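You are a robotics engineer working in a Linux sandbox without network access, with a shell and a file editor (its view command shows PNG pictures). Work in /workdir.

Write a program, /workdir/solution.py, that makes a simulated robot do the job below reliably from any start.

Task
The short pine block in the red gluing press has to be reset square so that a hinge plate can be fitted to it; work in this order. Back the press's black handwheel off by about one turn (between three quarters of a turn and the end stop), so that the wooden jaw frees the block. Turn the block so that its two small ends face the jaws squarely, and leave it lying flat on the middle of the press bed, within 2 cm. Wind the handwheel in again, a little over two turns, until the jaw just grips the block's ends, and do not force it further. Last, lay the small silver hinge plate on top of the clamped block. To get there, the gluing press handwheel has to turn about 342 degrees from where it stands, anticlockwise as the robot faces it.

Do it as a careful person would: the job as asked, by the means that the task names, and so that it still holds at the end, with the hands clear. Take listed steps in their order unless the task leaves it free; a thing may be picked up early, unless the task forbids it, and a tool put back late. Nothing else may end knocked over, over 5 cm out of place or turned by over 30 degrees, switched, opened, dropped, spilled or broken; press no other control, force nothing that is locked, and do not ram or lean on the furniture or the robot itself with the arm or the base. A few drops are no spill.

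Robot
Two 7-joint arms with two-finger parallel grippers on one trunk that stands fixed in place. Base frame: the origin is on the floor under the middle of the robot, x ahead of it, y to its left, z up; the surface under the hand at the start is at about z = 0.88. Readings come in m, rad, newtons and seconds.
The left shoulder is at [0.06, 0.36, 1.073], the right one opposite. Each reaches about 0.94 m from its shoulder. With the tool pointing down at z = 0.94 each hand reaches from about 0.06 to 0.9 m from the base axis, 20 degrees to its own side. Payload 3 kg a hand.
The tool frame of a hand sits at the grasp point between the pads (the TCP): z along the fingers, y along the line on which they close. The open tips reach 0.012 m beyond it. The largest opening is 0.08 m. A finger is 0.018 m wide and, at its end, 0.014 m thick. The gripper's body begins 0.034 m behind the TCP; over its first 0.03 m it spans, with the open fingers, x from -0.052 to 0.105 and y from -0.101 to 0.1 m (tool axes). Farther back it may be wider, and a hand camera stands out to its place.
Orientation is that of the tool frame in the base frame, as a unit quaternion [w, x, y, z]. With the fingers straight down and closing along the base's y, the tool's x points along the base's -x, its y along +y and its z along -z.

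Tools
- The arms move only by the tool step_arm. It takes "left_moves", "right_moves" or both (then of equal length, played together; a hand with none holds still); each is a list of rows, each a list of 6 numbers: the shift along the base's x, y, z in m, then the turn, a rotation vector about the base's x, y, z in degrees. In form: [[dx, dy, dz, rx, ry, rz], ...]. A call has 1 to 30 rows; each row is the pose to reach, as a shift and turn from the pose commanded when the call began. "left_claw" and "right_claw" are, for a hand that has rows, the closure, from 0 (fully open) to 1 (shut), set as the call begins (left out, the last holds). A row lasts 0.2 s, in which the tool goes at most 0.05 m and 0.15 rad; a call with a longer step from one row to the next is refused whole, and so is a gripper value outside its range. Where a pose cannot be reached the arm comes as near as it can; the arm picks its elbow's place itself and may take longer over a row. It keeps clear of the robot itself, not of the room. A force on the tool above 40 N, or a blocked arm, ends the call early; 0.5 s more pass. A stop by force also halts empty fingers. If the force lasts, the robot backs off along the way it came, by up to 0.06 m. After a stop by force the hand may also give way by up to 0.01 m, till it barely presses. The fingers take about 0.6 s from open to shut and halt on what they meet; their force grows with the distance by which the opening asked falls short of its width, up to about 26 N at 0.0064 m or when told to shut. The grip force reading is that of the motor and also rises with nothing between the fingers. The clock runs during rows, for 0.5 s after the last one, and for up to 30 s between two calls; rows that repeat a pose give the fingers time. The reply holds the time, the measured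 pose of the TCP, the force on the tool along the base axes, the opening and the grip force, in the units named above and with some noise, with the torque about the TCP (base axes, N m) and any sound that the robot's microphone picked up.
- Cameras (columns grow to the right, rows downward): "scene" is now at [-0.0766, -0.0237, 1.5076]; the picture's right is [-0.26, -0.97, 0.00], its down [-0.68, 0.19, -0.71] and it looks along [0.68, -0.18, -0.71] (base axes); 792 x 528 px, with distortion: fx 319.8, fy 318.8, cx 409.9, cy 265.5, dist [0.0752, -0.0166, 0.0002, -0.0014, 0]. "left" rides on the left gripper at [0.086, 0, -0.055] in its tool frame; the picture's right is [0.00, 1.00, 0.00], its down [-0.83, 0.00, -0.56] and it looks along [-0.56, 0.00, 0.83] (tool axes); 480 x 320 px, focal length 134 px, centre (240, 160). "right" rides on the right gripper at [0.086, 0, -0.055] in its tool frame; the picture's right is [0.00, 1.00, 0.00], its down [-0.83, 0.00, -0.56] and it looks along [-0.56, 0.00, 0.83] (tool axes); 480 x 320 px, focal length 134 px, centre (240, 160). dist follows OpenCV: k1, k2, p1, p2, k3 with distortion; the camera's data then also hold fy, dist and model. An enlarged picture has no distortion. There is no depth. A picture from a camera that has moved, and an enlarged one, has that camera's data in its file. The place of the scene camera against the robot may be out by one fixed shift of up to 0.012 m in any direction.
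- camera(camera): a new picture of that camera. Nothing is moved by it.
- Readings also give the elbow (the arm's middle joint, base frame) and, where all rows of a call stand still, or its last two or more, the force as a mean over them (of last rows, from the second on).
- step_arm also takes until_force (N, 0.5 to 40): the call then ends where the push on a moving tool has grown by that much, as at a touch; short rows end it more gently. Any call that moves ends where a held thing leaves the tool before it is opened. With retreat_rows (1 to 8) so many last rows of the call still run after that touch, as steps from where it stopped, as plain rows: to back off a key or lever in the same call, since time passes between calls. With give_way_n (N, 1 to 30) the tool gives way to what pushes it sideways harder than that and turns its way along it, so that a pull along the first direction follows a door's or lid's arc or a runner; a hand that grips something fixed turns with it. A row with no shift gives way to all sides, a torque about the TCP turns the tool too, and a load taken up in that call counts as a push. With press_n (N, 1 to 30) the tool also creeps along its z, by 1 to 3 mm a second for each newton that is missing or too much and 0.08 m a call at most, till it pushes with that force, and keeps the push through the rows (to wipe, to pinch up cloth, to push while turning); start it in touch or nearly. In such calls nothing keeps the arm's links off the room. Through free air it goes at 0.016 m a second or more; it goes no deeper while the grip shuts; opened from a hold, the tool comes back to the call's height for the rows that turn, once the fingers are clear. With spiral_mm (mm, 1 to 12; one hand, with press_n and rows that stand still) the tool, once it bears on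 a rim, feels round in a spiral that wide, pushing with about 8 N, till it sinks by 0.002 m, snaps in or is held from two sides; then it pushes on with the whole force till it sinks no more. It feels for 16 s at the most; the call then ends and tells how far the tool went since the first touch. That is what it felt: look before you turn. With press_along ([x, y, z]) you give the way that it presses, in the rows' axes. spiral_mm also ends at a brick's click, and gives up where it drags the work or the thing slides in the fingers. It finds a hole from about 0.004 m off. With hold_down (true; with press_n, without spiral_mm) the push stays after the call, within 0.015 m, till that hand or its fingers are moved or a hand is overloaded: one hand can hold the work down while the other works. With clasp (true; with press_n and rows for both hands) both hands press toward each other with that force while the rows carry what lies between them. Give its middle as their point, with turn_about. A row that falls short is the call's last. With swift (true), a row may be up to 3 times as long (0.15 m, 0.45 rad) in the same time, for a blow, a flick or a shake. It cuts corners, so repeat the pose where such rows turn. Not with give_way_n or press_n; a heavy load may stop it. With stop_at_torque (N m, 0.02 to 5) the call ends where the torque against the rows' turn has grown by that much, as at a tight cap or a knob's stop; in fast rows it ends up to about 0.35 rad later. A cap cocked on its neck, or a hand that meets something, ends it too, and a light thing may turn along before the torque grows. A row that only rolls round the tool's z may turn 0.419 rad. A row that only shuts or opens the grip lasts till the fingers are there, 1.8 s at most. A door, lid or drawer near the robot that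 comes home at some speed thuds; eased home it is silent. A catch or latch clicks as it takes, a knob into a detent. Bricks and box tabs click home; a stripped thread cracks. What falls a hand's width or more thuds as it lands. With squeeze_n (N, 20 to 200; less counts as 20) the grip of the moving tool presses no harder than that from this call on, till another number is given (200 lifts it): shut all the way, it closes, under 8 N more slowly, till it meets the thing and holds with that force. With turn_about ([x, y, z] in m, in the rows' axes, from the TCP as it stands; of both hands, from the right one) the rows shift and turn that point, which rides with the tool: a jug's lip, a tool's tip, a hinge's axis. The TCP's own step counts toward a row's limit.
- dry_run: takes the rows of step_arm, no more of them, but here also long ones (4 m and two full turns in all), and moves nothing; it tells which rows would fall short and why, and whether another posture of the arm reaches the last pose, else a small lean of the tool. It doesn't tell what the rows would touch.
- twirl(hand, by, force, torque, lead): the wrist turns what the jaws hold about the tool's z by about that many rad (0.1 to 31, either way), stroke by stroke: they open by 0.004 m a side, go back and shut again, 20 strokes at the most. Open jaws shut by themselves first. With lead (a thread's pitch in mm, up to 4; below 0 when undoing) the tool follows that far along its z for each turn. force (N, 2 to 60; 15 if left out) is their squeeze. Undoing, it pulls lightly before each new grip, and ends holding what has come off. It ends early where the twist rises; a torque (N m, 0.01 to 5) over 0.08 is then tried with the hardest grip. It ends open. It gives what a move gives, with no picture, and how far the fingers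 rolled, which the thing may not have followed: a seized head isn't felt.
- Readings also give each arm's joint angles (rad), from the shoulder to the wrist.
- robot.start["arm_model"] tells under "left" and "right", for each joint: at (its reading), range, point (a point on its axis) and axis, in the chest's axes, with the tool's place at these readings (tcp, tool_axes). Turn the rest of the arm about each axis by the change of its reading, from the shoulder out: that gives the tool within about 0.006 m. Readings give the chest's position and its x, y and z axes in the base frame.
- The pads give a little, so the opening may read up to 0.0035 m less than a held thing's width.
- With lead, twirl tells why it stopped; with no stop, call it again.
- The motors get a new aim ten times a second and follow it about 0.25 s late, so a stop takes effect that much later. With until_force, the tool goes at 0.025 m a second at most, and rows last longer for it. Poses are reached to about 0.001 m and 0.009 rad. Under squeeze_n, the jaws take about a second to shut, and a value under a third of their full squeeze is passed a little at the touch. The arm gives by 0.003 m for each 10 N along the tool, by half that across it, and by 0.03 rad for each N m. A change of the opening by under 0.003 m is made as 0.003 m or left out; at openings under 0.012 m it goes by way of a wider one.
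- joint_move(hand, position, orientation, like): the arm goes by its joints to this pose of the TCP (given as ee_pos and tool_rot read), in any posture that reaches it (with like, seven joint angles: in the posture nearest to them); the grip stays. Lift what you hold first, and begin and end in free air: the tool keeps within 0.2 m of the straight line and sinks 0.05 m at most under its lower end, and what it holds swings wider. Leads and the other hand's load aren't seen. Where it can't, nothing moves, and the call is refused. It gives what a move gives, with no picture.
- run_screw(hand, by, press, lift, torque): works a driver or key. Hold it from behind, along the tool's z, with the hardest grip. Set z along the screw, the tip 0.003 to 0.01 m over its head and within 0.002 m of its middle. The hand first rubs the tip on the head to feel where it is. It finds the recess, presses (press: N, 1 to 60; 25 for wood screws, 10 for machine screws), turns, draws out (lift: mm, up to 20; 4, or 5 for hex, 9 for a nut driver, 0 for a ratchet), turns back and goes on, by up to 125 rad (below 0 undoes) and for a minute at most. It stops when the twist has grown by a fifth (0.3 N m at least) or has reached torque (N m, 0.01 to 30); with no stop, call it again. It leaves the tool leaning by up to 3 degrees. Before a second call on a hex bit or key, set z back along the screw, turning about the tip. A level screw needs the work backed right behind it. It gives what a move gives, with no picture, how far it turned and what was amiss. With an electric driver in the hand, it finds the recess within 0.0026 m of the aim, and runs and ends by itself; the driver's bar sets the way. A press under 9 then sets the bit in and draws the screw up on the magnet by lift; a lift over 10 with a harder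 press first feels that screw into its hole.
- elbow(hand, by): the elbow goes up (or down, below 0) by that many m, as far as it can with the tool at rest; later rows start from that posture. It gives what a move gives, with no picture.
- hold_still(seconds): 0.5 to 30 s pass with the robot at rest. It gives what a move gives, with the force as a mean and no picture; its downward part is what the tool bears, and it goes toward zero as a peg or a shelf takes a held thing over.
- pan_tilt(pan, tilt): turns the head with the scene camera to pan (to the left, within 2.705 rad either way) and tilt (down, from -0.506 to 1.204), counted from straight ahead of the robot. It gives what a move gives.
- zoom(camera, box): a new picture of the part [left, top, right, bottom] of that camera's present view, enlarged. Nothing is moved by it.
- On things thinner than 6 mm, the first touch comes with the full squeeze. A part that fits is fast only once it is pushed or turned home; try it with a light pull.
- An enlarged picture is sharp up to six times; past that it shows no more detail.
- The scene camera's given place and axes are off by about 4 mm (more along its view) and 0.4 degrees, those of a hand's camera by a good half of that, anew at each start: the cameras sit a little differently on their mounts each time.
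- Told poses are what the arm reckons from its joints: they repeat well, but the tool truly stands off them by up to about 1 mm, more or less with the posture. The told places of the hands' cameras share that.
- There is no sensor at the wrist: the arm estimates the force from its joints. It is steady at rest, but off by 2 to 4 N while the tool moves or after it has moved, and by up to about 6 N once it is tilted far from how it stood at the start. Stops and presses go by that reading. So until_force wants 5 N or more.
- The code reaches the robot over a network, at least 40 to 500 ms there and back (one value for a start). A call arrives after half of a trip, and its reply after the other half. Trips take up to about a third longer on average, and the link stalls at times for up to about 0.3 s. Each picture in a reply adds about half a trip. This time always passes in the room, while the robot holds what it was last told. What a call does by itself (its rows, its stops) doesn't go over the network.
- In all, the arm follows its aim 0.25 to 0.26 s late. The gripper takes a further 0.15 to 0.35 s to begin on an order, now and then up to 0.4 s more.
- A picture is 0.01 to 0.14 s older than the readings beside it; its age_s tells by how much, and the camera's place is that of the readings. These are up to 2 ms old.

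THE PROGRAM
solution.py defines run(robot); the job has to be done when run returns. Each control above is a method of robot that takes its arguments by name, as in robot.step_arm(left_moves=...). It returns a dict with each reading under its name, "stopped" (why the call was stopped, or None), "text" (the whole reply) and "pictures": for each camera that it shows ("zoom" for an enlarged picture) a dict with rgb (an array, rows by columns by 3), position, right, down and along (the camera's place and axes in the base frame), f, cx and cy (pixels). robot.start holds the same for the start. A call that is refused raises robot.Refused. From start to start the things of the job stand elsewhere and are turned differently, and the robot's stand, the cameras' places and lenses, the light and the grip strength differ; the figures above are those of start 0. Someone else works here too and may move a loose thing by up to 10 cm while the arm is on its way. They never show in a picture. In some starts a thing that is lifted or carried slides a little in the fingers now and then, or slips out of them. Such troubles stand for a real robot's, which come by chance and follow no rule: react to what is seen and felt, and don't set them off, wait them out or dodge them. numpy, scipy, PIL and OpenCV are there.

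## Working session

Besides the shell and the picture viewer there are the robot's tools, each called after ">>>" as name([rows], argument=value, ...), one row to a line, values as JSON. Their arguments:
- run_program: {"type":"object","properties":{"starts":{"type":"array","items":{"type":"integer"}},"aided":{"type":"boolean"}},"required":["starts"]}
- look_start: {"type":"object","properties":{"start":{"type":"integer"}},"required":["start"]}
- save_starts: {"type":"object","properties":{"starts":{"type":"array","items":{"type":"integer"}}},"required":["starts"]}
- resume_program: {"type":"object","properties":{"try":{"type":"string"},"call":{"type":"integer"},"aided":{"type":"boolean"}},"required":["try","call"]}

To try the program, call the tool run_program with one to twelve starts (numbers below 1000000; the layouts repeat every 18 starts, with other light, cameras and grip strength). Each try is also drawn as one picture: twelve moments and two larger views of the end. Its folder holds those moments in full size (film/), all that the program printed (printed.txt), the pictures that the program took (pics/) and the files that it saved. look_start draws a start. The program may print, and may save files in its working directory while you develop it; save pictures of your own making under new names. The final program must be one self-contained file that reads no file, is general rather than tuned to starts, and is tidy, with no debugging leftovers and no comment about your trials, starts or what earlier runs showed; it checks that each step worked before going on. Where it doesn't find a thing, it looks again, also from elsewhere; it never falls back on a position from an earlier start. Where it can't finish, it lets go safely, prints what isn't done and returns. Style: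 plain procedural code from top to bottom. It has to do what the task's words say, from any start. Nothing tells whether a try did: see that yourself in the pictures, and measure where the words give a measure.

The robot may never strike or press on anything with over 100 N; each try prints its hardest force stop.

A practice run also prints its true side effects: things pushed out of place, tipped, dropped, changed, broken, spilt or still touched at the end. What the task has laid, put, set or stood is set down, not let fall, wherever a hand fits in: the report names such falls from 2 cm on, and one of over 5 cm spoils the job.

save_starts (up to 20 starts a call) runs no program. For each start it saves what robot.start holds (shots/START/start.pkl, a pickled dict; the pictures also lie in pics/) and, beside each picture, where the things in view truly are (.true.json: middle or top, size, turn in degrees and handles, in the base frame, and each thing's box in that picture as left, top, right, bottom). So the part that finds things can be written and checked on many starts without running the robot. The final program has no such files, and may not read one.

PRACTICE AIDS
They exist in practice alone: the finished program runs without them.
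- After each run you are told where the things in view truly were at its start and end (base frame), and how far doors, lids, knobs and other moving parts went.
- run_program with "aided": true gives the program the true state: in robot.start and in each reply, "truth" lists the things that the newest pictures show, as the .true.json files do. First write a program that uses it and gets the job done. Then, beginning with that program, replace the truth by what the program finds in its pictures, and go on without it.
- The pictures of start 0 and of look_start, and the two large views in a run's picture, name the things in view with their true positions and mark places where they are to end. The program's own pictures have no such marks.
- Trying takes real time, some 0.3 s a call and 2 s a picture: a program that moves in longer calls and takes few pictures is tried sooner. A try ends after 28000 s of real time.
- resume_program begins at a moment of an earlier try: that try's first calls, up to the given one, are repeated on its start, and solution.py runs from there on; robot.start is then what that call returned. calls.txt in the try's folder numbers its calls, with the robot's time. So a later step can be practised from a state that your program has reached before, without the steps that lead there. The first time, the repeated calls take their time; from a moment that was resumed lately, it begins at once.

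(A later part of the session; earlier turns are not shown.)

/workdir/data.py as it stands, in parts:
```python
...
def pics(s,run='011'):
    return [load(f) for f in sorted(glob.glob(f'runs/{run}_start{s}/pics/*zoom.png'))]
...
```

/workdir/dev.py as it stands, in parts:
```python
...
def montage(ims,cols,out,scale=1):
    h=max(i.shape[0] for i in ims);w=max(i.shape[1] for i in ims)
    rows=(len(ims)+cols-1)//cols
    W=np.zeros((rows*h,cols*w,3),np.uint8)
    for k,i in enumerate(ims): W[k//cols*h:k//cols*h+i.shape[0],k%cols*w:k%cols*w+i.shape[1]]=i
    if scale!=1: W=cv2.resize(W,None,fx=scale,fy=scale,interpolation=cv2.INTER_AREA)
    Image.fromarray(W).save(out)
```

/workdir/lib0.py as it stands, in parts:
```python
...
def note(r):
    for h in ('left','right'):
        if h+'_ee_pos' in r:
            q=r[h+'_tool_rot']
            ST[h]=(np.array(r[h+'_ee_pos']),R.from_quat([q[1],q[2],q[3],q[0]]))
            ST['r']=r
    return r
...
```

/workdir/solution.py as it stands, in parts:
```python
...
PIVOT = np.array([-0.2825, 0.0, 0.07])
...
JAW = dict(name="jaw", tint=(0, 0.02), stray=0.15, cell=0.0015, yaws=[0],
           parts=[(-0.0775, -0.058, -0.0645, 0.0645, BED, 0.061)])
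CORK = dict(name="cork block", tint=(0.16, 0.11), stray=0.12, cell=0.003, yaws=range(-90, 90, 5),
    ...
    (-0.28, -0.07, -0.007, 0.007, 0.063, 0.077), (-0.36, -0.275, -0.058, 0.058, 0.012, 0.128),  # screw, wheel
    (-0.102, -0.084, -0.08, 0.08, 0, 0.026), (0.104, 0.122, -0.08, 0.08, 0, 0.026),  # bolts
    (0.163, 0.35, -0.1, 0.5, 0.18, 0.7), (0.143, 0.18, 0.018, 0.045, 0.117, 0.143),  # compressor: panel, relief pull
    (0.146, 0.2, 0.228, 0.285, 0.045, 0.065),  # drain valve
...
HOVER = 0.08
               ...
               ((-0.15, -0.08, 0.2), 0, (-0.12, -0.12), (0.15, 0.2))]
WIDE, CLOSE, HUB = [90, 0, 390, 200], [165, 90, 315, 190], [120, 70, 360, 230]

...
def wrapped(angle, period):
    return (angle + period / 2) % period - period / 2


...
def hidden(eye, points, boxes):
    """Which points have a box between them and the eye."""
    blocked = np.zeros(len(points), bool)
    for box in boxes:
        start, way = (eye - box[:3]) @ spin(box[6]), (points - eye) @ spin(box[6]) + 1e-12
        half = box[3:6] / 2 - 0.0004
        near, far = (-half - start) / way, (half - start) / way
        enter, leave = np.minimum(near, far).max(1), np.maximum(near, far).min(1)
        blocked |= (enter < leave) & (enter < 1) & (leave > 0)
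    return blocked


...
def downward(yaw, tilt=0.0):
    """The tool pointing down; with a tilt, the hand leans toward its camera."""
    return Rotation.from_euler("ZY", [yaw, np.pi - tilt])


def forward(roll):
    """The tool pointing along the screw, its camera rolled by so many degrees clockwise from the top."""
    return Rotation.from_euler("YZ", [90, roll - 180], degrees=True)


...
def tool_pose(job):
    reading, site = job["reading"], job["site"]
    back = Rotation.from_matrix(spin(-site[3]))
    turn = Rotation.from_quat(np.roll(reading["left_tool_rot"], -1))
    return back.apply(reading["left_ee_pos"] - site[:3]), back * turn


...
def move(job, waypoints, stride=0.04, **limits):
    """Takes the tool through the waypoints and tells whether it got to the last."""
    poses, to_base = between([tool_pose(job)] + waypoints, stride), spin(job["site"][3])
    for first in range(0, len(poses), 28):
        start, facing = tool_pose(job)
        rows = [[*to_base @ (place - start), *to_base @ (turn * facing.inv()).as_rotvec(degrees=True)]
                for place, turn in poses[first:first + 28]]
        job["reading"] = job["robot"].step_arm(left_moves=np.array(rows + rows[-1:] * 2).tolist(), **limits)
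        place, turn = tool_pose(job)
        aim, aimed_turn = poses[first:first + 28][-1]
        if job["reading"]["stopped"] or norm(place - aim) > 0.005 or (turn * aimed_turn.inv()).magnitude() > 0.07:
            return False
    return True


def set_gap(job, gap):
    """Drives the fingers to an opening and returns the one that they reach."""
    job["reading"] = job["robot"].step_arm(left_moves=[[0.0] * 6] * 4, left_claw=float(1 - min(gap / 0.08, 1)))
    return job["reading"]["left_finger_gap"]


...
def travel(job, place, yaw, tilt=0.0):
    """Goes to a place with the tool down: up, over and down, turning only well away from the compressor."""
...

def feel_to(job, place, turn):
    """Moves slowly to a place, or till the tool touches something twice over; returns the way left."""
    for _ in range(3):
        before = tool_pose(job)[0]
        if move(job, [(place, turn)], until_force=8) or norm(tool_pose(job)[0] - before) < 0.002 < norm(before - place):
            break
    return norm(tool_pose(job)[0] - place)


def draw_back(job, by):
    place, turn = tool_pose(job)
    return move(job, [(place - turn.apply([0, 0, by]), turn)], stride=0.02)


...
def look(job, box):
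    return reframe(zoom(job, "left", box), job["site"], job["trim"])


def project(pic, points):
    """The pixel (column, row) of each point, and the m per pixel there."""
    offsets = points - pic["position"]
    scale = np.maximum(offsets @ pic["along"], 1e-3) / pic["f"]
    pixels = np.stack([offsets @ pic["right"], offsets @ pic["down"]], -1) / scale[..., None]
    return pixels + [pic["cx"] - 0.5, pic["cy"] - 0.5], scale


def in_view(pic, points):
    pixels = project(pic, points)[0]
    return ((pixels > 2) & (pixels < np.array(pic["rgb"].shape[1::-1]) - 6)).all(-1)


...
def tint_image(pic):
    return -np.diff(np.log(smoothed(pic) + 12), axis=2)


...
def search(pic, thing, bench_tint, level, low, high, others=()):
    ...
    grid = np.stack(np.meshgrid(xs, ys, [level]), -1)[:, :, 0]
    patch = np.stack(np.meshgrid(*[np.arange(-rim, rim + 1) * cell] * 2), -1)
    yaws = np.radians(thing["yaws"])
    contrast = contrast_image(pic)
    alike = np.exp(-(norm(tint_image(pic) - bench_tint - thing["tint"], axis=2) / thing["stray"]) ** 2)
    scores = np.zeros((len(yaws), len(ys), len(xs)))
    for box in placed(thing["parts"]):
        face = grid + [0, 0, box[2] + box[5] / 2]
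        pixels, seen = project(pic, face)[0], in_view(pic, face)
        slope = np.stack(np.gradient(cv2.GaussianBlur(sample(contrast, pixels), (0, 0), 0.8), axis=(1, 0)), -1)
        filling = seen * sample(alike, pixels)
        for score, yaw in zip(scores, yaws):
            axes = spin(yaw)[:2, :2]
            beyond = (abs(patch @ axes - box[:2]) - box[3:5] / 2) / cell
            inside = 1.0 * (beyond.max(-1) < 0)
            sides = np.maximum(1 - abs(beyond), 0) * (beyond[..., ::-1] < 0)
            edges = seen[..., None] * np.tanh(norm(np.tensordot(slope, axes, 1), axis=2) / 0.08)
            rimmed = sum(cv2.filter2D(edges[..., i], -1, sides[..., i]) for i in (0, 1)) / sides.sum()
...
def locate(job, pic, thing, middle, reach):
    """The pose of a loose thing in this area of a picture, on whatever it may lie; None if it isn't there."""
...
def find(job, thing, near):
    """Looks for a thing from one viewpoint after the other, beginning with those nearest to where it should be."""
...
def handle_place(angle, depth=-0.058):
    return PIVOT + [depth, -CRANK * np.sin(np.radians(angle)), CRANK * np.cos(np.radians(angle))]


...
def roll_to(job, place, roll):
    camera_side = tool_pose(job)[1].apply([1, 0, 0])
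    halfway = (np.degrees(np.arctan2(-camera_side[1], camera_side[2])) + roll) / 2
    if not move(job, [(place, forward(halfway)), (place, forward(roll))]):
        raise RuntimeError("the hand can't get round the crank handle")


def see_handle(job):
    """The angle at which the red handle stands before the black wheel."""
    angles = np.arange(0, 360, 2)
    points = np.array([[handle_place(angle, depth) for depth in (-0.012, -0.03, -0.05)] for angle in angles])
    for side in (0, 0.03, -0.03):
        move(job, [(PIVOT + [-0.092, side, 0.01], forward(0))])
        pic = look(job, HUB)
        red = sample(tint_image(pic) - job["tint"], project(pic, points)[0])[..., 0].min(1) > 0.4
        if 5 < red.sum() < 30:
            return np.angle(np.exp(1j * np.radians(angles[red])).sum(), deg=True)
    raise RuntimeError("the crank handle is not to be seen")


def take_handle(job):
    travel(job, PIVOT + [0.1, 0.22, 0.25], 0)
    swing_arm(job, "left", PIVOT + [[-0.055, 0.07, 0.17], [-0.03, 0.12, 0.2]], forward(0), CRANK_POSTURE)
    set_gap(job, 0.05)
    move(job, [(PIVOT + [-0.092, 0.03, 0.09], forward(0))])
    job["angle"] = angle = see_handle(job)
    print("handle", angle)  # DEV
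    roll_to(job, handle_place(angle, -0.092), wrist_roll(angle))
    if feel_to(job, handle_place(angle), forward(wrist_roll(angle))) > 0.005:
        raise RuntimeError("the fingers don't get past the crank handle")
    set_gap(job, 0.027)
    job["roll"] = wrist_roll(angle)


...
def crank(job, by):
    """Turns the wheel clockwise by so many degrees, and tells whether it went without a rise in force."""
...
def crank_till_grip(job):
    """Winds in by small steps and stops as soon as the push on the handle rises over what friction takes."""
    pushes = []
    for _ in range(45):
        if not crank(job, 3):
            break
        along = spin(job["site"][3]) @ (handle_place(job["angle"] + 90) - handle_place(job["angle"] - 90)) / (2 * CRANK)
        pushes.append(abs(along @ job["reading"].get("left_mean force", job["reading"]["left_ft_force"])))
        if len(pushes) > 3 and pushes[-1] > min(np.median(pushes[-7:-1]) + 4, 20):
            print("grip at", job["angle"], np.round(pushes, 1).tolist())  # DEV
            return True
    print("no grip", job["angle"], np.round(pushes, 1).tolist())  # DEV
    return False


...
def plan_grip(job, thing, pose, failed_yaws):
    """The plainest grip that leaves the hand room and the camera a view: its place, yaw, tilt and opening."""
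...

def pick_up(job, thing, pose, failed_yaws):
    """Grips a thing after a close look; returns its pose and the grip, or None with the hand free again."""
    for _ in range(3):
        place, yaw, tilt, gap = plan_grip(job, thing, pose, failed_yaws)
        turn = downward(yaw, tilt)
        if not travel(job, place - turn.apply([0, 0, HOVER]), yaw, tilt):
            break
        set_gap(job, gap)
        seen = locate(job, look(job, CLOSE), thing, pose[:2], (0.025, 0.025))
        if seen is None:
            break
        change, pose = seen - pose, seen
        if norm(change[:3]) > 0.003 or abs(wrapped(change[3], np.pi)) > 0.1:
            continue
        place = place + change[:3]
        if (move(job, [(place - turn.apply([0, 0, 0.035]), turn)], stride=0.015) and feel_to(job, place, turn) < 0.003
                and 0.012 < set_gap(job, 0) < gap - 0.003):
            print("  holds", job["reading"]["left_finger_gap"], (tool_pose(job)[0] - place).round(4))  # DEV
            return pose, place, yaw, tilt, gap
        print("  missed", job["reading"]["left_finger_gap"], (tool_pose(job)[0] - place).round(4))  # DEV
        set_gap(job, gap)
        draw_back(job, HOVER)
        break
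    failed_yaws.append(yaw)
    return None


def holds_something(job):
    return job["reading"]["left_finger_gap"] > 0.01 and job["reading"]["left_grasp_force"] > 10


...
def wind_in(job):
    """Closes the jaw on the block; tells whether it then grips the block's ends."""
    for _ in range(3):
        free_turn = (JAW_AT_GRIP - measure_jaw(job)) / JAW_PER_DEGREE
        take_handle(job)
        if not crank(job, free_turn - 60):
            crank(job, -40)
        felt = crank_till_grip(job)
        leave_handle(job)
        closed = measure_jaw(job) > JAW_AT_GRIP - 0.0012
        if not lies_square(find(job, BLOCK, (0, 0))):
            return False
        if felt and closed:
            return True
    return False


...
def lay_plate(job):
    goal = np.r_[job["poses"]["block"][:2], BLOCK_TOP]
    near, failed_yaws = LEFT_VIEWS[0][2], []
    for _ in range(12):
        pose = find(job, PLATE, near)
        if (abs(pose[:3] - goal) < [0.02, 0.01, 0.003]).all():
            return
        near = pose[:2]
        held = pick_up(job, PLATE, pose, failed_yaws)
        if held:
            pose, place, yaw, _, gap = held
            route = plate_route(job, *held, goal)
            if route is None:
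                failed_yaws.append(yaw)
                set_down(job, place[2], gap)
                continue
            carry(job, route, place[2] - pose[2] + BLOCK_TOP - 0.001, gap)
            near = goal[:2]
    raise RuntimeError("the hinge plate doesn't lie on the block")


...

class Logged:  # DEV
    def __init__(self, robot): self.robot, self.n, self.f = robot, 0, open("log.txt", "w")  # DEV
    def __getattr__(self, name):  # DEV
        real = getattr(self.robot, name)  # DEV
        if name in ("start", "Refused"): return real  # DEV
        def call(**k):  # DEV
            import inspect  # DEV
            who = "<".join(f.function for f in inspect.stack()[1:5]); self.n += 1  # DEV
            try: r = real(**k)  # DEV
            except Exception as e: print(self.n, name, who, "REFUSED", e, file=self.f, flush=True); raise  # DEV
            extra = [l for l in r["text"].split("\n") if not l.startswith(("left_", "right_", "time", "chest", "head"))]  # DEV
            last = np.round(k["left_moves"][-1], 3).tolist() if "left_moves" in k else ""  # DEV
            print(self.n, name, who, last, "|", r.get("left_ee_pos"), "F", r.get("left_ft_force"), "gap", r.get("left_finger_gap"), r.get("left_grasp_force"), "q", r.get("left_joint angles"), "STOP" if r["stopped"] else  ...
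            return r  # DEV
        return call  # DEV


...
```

```bash
cd /workdir && python - <<'E'
s=open('solution.py').read()
a=s.index('def see_handle(job):');b=s.index('def take_handle(job):')
s=s[:a]+'''def see_handle(job):
    """The angle at which the red handle stands before the black wheel."""
    ring = 0.01 * np.array([[0, np.cos(a), np.sin(a)] for a in np.arange(0, 2 * np.pi, 0.4)])
    for side in (0, 0.03, -0.03):
        move(job, [(PIVOT + [-0.092, side, 0.01], forward(0))])
        pic = look(job, HUB)
        red, fits = (tint_image(pic) - job["tint"])[..., 0] > 0.4, []
        for angle in range(360):
            ends = project(pic, np.r_[ring + handle_place(angle, -0.006), ring + handle_place(angle, -0.068)])[0]
            shape = cv2.fillConvexPoly(np.zeros(red.shape, np.uint8), cv2.convexHull(ends.round().astype(np.int32)), 1)
            fits.append((red * shape).sum() / (shape.sum() + 1))
        print("  handle fit", np.argmax(fits), max(fits))  # DEV
        if max(fits) > 0.6:
            return np.argmax(fits)
    raise RuntimeError("the crank handle is not to be seen")


'''+s[b:]
s=s.replace('''    print("handle", angle)  # DEV
''','')
s=s.replace("norm(place - aim) > 0.005 or","norm(place - aim) > 0.01 or")
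s=s.replace('''    if not move(job, [(place, forward(halfway)), (place, forward(roll))]):
''','''    if not (move(job, [(place, forward(halfway)), (place, forward(roll))]) and move(job, [(place, forward(roll))])):
''')
a=s.index('def feel_to(');b=s.index('def draw_back(')
s=s[:a]+'''def feel_to(job, place, turn):
    """Moves slowly to a place, or till the tool touches something and gets no further; returns the way left."""
    left = np.inf
    for _ in range(4):
        move(job, [(place, turn)], until_force=8)
        before, left = left, norm(tool_pose(job)[0] - place)
        if left < 0.002 or left > before - 0.002:
            break
    return left


'''+s[b:]
s=s.replace('np.round(k["left_moves"][-1], 3)','np.round(k["left_moves"][-1], 4)').replace('"left_", "right_",','"left", "right",')
open('solution.py','w').write(s)
E
```

```text
(no output)
```

>>> run_program(starts=[0,13])

```text
start 0: the program ran to its end; ended at 404 s after 164 calls; force stops 0; side effects: none; picture: runs/014_start0/film.png
truly, at the start (base frame, m): gluing press handwheel middle [0.278, -0.107, 0.952], turned to 432.0 degrees (shut 0.0, open 1080.0); pine offcut middle [0.568, -0.055, 0.916], turned 26.0 degrees; gluing press bed top [0.563, -0.1, 0.9], turned -90.0 degrees; hinge plate middle [0.56, 0.034, 0.885], turned -105.0 degrees; compressor gauge needle middle [0.732, 0.149, 1.131], turned to -0.0 degrees (shut 0.0, open 270.0); compressor switch middle [0.748, 0.05, 1.08], turned to -7.0 degrees (shut -7.0, open 7.0); compressor regulator middle [0.74, 0.005, 1.13], turned to -0.0 degrees (shut 0.0, open 180.0); back right screw middle [0.59, 0.239, 0.967], turned to 1800.0 degrees (shut 0.0, open 1800.0); compressor drain valve middle [0.715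, 0.153, 0.935], turned to -0.0 degrees (shut 0.0, open 90.0); compressor relief pull middle [0.712, -0.07, 1.01], slid to -0.0 (shut 0.0, open 0.008); thick packers drawer middle [0.845, 0.033, 1.226], slid to -0.0 (shut 0.0, open 0.13); glue pot switch middle [0.596, -0.518, 0.906], turned to -7.0 degrees (shut -7.0, open 7.0); coach screws drawer middle [0.845, 0.033, 1.307], slid to 0.0 (shut 0.0, open 0.13); compressor fan middle [0.825, -0.096, 1.12], turned to 0.0 degrees (shut 0.0, open 360.0); cork sanding block middle [0.507, 0.15, 0.896], turned 8.0 degrees; steel knobs drawer middle [0.845, 0.305, 1.226], slid to 0.0 (shut 0.0, open 0.13)
truly, at the end (base frame, m): gluing press handwheel middle [0.278, -0.098, 0.943], turned to 913.5 degrees (shut 0.0, open 1080.0); pine offcut middle [0.575, -0.1, 0.916], turned 0.0 degrees; gluing press bed top [0.563, -0.1, 0.9], turned -90.0 degrees; hinge plate middle [0.574, -0.099, 0.937], turned 180.0 degrees; cork sanding block middle [0.507, 0.15, 0.896], turned 8.0 degrees; back right screw middle [0.59, 0.239, 0.967], turned to 1800.0 degrees (shut 0.0, open 1800.0); compressor gauge needle middle [0.732, 0.149, 1.131], turned to -0.0 degrees (shut 0.0, open 270.0); compressor regulator middle [0.74, 0.005, 1.13], turned to -0.0 degrees (shut 0.0, open 180.0); compressor switch middle [0.748, 0.05, 1.08], turned to -7.0 degrees (shut -7.0, open 7.0); gluing press jaw middle [0.516, -0.1, 0.922], slid to 0.0254 (shut 0.0, open 0.03); compressor drain valve middle [0.715, 0.153, 0.935], turned to -0.0 degrees (shut 0.0, open 90.0); compressor relief pull middle [0.712, -0.07, 1.01], slid to -0.0 (shut 0.0, open 0.008); air clamp ram middle [0.45, -0.79, 0.968], slid to -0.0 (shut 0.0, open 0.045); glue brush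 middle [0.408, -0.562, 0.887], turned 80.0 degrees; glue pot switch middle [0.596, -0.518, 0.906], turned to -7.0 degrees (shut -7.0, open 7.0); thick packers drawer middle [0.845, 0.033, 1.226], slid to -0.0 (shut 0.0, open 0.13)
truly, parts that move: gluing press handwheel turns from 0 (shut) to 1080 (open) degrees: 432 at the start, 92.6 to 913.5 on the way, 913.5 at the end; compressor gauge needle turns from 0 (shut) to 270 (open) degrees: -0 at the start, -0 to -0 on the way, -0 at the end; compressor switch turns from -7 (shut) to 7 (open) degrees: -7 at the start, -7 to -7 on the way, -7 at the end; compressor regulator turns from 0 (shut) to 180 (open) degrees: -0 at the start, -0 to -0 on the way, -0 at the end; back right screw turns from 0 (shut) to 1800 (open) degrees: 1800 at the start, 1800 to 1800 on the way, 1800 at the end; compressor drain valve turns from 0 (shut) to 90 (open) degrees: -0 at the start, -0 to -0 on the way, -0 at the end; compressor relief pull slides from 0 (shut) to 8 (open) mm: -0 at the start, -0 to -0 on the way, -0 at the end; thick packers drawer slides from 0 (shut) to 130 (open) mm: -0 at the start, -0 to -0 on the way, -0 at the end
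site [ 0.5628 -0.0996  0.88   -0.0006] [-0.001   0.0027 -0.0028  0.0094 -0.003   0.001 ]
  jaw 0.89 [ 0.0113 -0.0008  0.      0.0006]
  handle fit 75 0.9869585468095017
  jaw 0.89 [ 0.0017 -0.0007  0.      0.0024]
  locate block [0.45, 0.9] [0.0035 0.047  0.02   0.4363]
  grip 6 [0.0042 0.0447 0.0545] [26.  0.] 0.064
  locate block [0.0, 0.91] [0.0032 0.0457 0.02   0.4363]
  missed 0.0642 [ 0.0007 -0.0008  0.0093]
  locate block [0.44, 0.89] [0.0035 0.015  0.02   0.4363]
  grip 9 [0.0034 0.0144 0.0545] [-157.    0.] 0.064
  locate block [0.0, 0.93] [0.0024 0.0134 0.02   0.4363]
  holds 0.0435 [-0.0006 -0.0002 -0.0003]
  carried True None 0.0435
  set down 0.0008 0.0435 [0.4, -1.1, 1.9]
  locate block [0.45, 0.93] [0.0015 0.001  0.02   0.    ]
  jaw 0.89 [ 0.0013 -0.0006  0.      0.0012]
  handle fit 93 0.8072826356205103
grip at 920.6222298554842 [12.6, 12.5, 11.4, 12.5, 12.9, 12.7, 13.5, 14.1, 12.6, 13.6, 13.5, 19.5]
  jaw 0.91 [ 0.0241 -0.0011  0.     -0.0062]
  locate block [0.44, 0.83] [0.0115 0.001  0.02   0.    ]
  locate cork block [0.87, 0.14] [-0.0555  0.25    0.      0.1745]
  locate hinge plate [0.57, 0.13, 0.07] [-0.0045  0.136   0.     -1.7453]
  grip 10 [-0.0029  0.1379  0.013 ] [-103.    0.] 0.061
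  locate hinge plate [0.55] [-0.0046  0.134   0.     -1.885 ]
  holds 0.0489 [ 0.0001 -0.0002 -0.0002]
  route 0.045 -180.0
  carried True None 0.0489
  set down 0.002 0.0489 [-0.1, 0.7, 8.2]
  locate cork block [0.1, 0.14] None
  locate hinge plate [0.16, 0.33, 0.46] [ 0.0095  0.0021  0.052  -3.1416]
Done: the block is clamped square, with the hinge plate on it.

start 13: the program ran to its end; ended at 386 s after 165 calls; force stops 0; side effects: none; picture: runs/014_start13/film.png
truly, at the start (base frame, m): gluing press handwheel middle [0.228, -0.107, 0.952], turned to 432.0 degrees (shut 0.0, open 1080.0); pine offcut middle [0.518, -0.055, 0.916], turned 26.0 degrees; gluing press bed top [0.513, -0.1, 0.9], turned -90.0 degrees; hinge plate middle [0.631, 0.099, 0.885], turned -128.0 degrees; compressor switch middle [0.698, 0.05, 1.08], turned to -7.0 degrees (shut -7.0, open 7.0); compressor regulator middle [0.69, 0.005, 1.13], turned to -0.0 degrees (shut 0.0, open 180.0); back right screw middle [0.54, 0.239, 0.967], turned to 1800.0 degrees (shut 0.0, open 1800.0); compressor drain valve middle [0.665, 0.153, 0.935], turned to -0.0 degrees (shut 0.0, open 90.0); compressor relief pull middle [0.662, -0.07, 1.01], slid to -0.0 (shut 0.0, open 0.008); thick packers drawer middle [0.795, 0.033, 1.226], slid to -0.0 (shut 0.0, open 0.13); brown plugs drawer middle [0.795, 0.169, 1.307], slid to 0.0 (shut 0.0, open 0.13); compressor fan middle [0.775, -0.096, 1.12], turned to 0.0 degrees (shut 0.0, open 360.0); coach screws drawer middle [0.795, 0.033, 1.307], slid to 0.0 (shut 0.0, open 0.13); carpenter pencil middle [0.78, 0.099, 0.884], turned 70.0 degrees; cork sanding block middle [0.372, 0.15, 0.896], turned 8.0 degrees; gluing press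 jaw middle [0.453, -0.1, 0.922], slid to 0.012 (shut 0.0, open 0.03)
truly, at the end (base frame, m): gluing press handwheel middle [0.228, -0.098, 0.943], turned to 913.1 degrees (shut 0.0, open 1080.0); pine offcut middle [0.525, -0.1, 0.916], turned 0.0 degrees; gluing press bed top [0.513, -0.1, 0.9], turned -90.0 degrees; hinge plate middle [0.57, 0.1, 0.885], turned -130.0 degrees; compressor relief pull middle [0.662, -0.07, 1.01], slid to -0.0 (shut 0.0, open 0.008); compressor regulator middle [0.69, 0.005, 1.13], turned to -0.0 degrees (shut 0.0, open 180.0); gluing press jaw middle [0.466, -0.1, 0.922], slid to 0.0254 (shut 0.0, open 0.03); compressor switch middle [0.698, 0.05, 1.08], turned to -7.0 degrees (shut -7.0, open 7.0); compressor fan middle [0.775, -0.096, 1.12], turned to 0.0 degrees (shut 0.0, open 360.0); air clamp ram middle [0.4, -0.79, 0.968], slid to -0.0 (shut 0.0, open 0.045); compressor drain valve middle [0.665, 0.153, 0.935], turned to -0.0 degrees (shut 0.0, open 90.0); cork sanding block middle [0.372, 0.15, 0.896], turned 8.0 degrees; coach screws drawer middle [0.795, 0.033, 1.307], slid to 0.0 (shut 0.0, open 0.13); back right screw middle [0.54, 0.239, 0.967], turned to 1800.0 degrees (shut 0.0, open 1800.0); glue brush middle [0.358, -0.562, 0.887], turned 80.0 degrees; glue pot switch middle [0.546, -0.518, 0.906], turned to -7.0 degrees (shut -7.0, open 7.0)
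truly, parts that move: gluing press handwheel turns from 0 (shut) to 1080 (open) degrees: 432 at the start, 90.5 to 913.1 on the way, 913.1 at the end; compressor switch turns from -7 (shut) to 7 (open) degrees: -7 at the start, -7 to -7 on the way, -7 at the end; compressor regulator turns from 0 (shut) to 180 (open) degrees: -0 at the start, -0 to -0 on the way, -0 at the end; back right screw turns from 0 (shut) to 1800 (open) degrees: 1800 at the start, 1800 to 1800 on the way, 1800 at the end; compressor drain valve turns from 0 (shut) to 90 (open) degrees: -0 at the start, -0 to -0 on the way, -0 at the end; compressor relief pull slides from 0 (shut) to 8 (open) mm: -0 at the start, -0 to -0 on the way, -0 at the end; thick packers drawer slides from 0 (shut) to 130 (open) mm: -0 at the start, -0 to -0 on the way, -0 at the end; brown plugs drawer slides from 0 (shut) to 130 (open) mm: 0 at the start, 0 to 0 on the way, 0 at the end
site [ 0.5114 -0.0994  0.88   -0.0008] [-0.0008 -0.001  -0.0004  0.0036  0.0025  0.0001]
  jaw 0.88 [0.0119 0.0001 0.     0.0019]
  handle fit 73 0.9845775592311131
  jaw 0.89 [ 0.0022 -0.0001  0.      0.0015]
  locate block [0.46, 0.9] [0.0035 0.047  0.02   0.5236]
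  grip 6 [0.005  0.0452 0.0545] [26.  0.] 0.064
  locate block [0.0, 0.91] [0.004  0.0442 0.02   0.4363]
  holds 0.0432 [0.     0.0005 0.0006]
  carried True None 0.0432
  set down 0.0015 0.0432 [-0.5, 0.9, 2.1]
  locate block [0.46, 0.94] [-0.0005  0.001   0.02    0.    ]
  jaw 0.89 [ 0.0023 -0.0001  0.      0.0017]
  handle fit 89 0.8667135160459124
grip at 918.7008825875898 [8.5, 7.3, 8.4, 8.7, 8.7, 8.2, 8.3, 7.0, 6.8, 7.4, 8.8, 8.0, 9.1, 9.1, 8.3, 8.9, 8.9, 7.4, 8.8, 8.4, 8.0, 8.4, 10.4, 16.4]
  jaw 0.9 [ 0.0246 -0.0005  0.     -0.0111]
  locate block [0.45, 0.87] [0.0115 0.001  0.02   0.    ]
  locate cork block [0.87, 0.08] [-0.1395  0.25    0.      0.1745]
  locate hinge plate [0.7, 0.15, 0.1] [ 0.1185  0.2005  0.     -2.3038]
  grip 30 [0.1188 0.2002 0.0144] [ 2. 10.] 0.062
  locate hinge plate [0.66] [ 0.1178  0.1992  0.     -2.3038]
  holds 0.0421 [-0.0001  0.0002  0.0005]
  route 0.045 0.0
  carried False stopped in row 9 (left hand): the held thing left the tool; the commanded pose is now the measured one 0.0
  locate cork block [0.06, 0.14] None
  locate hinge plate [0.18, 0.43, 0.05] [-0.078  -0.0085  0.02    2.8623]
Not done: lay the hinge plate on the block. Reason: there is no room for the hand round the hinge plate.
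```

```bash
cd /workdir && tail -12 runs/014_start13/log.txt | cut -c1-330; cat > t9.py <<'E'
from data import *
a=pics(13,'014');b=pics(0,'014')
montage([cv2.resize(p['rgb'],(600,400)) for p in (a[-3],a[-2],a[-1],b[-1])],2,'v/a.png')
E
python t9.py
```

```text
154 step_arm set_gap<pick_up<lay_plate<run [0.0, 0.0, 0.0, 0.0, 0.0, 0.0] | [0.6166, 0.1001, 0.9732] F [0.1, 0.5, 0.8] gap 0.0628 0.0 q [0.276, 0.244, 0.178, 2.063, -0.192, 0.689, 0.618]  []
155 zoom zoom<look<pick_up<lay_plate  | None F None gap None None q None  
156 step_arm move<pick_up<lay_plate<run [0.0073, -0.0009, -0.0444, 0.1601, -0.0132, 0.0766] | [0.6239, 0.0991, 0.9284] F [-0.6, -0.7, 1.6] gap 0.0628 0.1 q [0.291, 0.339, 0.157, 2.054, -0.239, 0.613, 0.654]  []
157 step_arm move<feel_to<pick_up<lay_plate [0.0061, 0.0003, -0.034, -0.4107, -0.0227, 0.0267] | [0.63, 0.0996, 0.8951] F [0.8, 0.1, 1.3] gap 0.0628 0.2 q [0.293, 0.412, 0.143, 2.044, -0.255, 0.546, 0.663]  []
158 step_arm set_gap<pick_up<lay_plate<run [0.0, 0.0, 0.0, 0.0, 0.0, 0.0] | [0.6299, 0.0996, 0.8949] F [0.5, 0.4, 1.2] gap 0.0421 38.8 q [0.293, 0.412, 0.143, 2.044, -0.255, 0.546, 0.663]  []
159 step_arm move<carry<lay_plate<run [-0.1068, -0.1986, 0.0575, 0.0456, -0.0159, -1.8814] | [0.5314, 0.0991, 0.9392] F [1.0, 0.1, 1.6] gap 0.0 27.4 q [0.321, 0.112, 0.192, 2.353, -0.211, 0.539, 0.726] STOP ['stopped in row 9 (left hand): the held thing left the tool; the commanded pose is now the measured one']
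160 step_arm set_gap<set_down<carry<lay_plate [0.0, 0.0, 0.0, 0.0, 0.0, 0.0] | [0.5312, 0.099, 0.9393] F [1.0, 0.1, 2.1] gap 0.0623 0.0 q [0.321, 0.112, 0.192, 2.351, -0.209, 0.541, 0.724]  []
161 step_arm move<draw_back<set_down<carry [-0.0135, -0.0003, 0.0788, 0.0, 0.0, 0.0] | [0.5178, 0.0988, 1.0178] F [-0.1, 0.5, 0.3] gap 0.0623 0.1 q [0.326, -0.063, 0.209, 2.33, -0.117, 0.73, 0.66]  []
162 step_arm move<travel<find<lay_plate [-0.0264, -0.1782, 0.0422, 7.7074, 7.7014, -92.2157] | [0.4913, -0.079, 1.0601] F [1.0, 0.8, -0.2] gap 0.0623 0.1 q [0.464, 0.227, 0.358, 1.819, -0.086, 1.115, -0.721]  []
163 zoom zoom<look<find<lay_plate  | None F None gap None None q None  
164 step_arm set_gap<set_down<let_go<run [0.0, 0.0, 0.0, 0.0, 0.0, 0.0] | [0.4913, -0.079, 1.0601] F [1.0, 0.9, -0.3] gap 0.0704 0.1 q [0.464, 0.227, 0.358, 1.819, -0.086, 1.115, -0.721]  []
165 step_arm move<draw_back<set_down<let_go [0.0002, -0.0, 0.08, 0.0, 0.0, 0.0] | [0.4919, -0.0793, 1.1396] F [-1.4, 0.1, 1.1] gap 0.0704 0.0 q [0.461, 0.185, 0.365, 1.667, -0.066, 1.302, -0.735]  []
```

View /workdir/v/a.png

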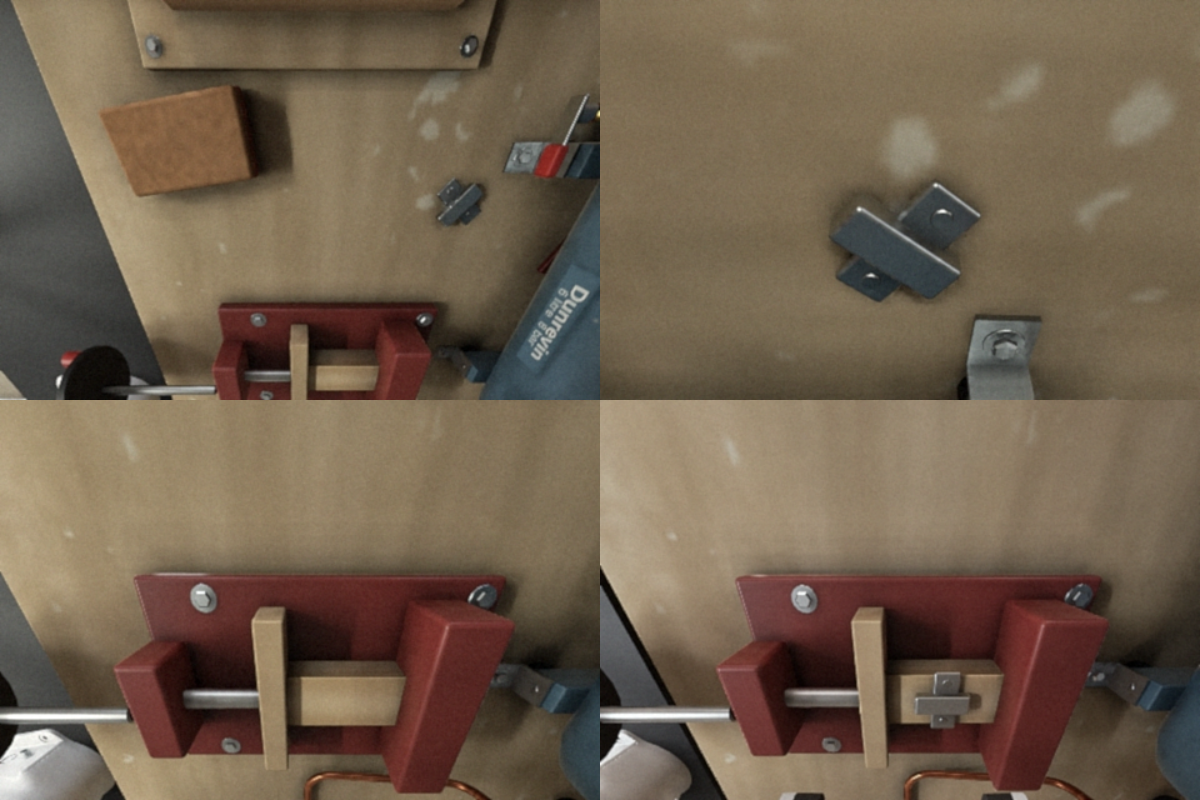

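```bash
cd /workdir && python - <<'E'
import re
s=open('solution.py').read()
s=re.sub(r'print\((.*)\)  # DEV',lambda m: m.group(0) if 'file=self.f' in m.group(0) else 'note(%s)  # DEV'%m.group(1),s)
s=s.replace('class Logged:  # DEV','''def note(*a): print(*a, file=open("notes.txt", "a"))  # DEV
class Logged:  # DEV''')
s=s.replace('''        pixels, seen = project(pic, face)[0], in_view(pic, face)
''','''        pixels, seen = project(pic, face)[0], in_view(pic, face) & ~hidden(pic["position"], face, others)
''')
s=s.replace('''    blocked = np.zeros(len(points), bool)''','''    blocked = np.zeros(points.shape[:-1], bool)''')
s=s.replace("np.minimum(near, far).max(1), np.maximum(near, far).min(1)","np.minimum(near, far).max(-1), np.maximum(near, far).min(-1)")
s=s.replace('''    (-0.102, -0.084, -0.08, 0.08, 0, 0.026), (0.104, 0.122, -0.08, 0.08, 0, 0.026),  # bolts
''','''    (-0.102, -0.084, -0.08, 0.08, 0, 0.026), (0.104, 0.122, -0.08, 0.08, 0, 0.026),  # bolts
''')
a=s.index('def pick_up(');b=s.index('def holds_something(')
s=s[:a]+'''def close_in(job, thing, pose, failed_yaws):
    """Brings the open hand close over a thing, looking on the way; returns its pose and the grip, or None."""
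    for _ in range(4):
        place, yaw, tilt, gap = plan_grip(job, thing, pose, failed_yaws)
        turn, planned = downward(yaw, tilt), pose
        if not travel(job, place - turn.apply([0, 0, HOVER]), yaw, tilt):
            break
        set_gap(job, gap)
        for back in (HOVER, 0.04):
            move(job, [(place + pose[:3] - planned[:3] - turn.apply([0, 0, back]), turn)], stride=0.015)
            pose = locate(job, look(job, CLOSE), thing, pose[:2], (0.025, 0.025))
            if pose is None or norm((pose - planned)[:3]) > 0.004 or abs(wrapped((pose - planned)[3], np.pi)) > 0.1:
                break
        else:
            return pose, place + pose[:3] - planned[:3], yaw, tilt, gap
        move(job, [(place - turn.apply([0, 0, HOVER]), turn)])
        if pose is None:
            return None
    failed_yaws.append(yaw)
    return None


def pick_up(job, thing, pose, failed_yaws):
    """Grips a thing; returns its pose and the grip, or None with the hand free again."""
    grip = close_in(job, thing, pose, failed_yaws)
    if grip:
        _, place, yaw, tilt, gap = grip
        if feel_to(job, place, downward(yaw, tilt)) < 0.003 and 0.012 < set_gap(job, 0) < gap - 0.003:
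            note("  holds", job["reading"]["left_finger_gap"], (tool_pose(job)[0] - place).round(4))  # DEV
            return grip
        note("  missed", job["reading"]["left_finger_gap"], (tool_pose(job)[0] - place).round(4))  # DEV
        set_gap(job, gap)
        draw_back(job, HOVER)
        failed_yaws.append(yaw)
    return None


'''+s[b:]
s=s.replace('''            near = goal[:2]
''','''            near = tool_pose(job)[0][:2]
''')
s=s.replace("crank(job, free_turn - 60)","crank(job, free_turn - 75)").replace("for _ in range(45):\n        if not crank(job, 3):","for _ in range(60):\n        if not crank(job, 2.5):")
s=s.replace("JAW_AT_GRIP - 0.0012","JAW_AT_GRIP - 0.002")
s=s.replace("parts=[(-0.0775, -0.058, -0.0645","parts=[(-0.0783, -0.0588, -0.0645")
s=s.replace("CLOSE, HUB = [90, 0, 390, 200], [165, 90, 315, 190]","CLOSE, HUB = [90, 0, 390, 200], [150, 100, 330, 220]")
open('solution.py','w').write(s)
E
cat > rep.py <<'E'
import sys,glob
for d in sorted(glob.glob(f'runs/{sys.argv[1]}_start*'),key=lambda d:int(d.split('start')[1])):
    if len(sys.argv)>2 and d.split('start')[1] not in sys.argv[2:]: continue
    print('==',d)
    for l in open(d+'/notes.txt'):
        l=l.rstrip()
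        if 'cork' in l: continue
        if l.startswith(('grip at','no grip')):
            p=eval(l[l.index('['):]); l=l[:14]+f' n={len(p)} {p[-6:]}'
        print(l[:170])
    for l in open(d+'/log.txt'):
        if 'STOP' in l or 'REFUSED' in l or not l.rstrip().endswith(('[]','None')): print('   !',l.split('|')[0][:70],l[l.rfind(' [',0,l.find("['") if "['" in l else len(l)):][-200:].rstrip())
E
```

```text
(no output)
```

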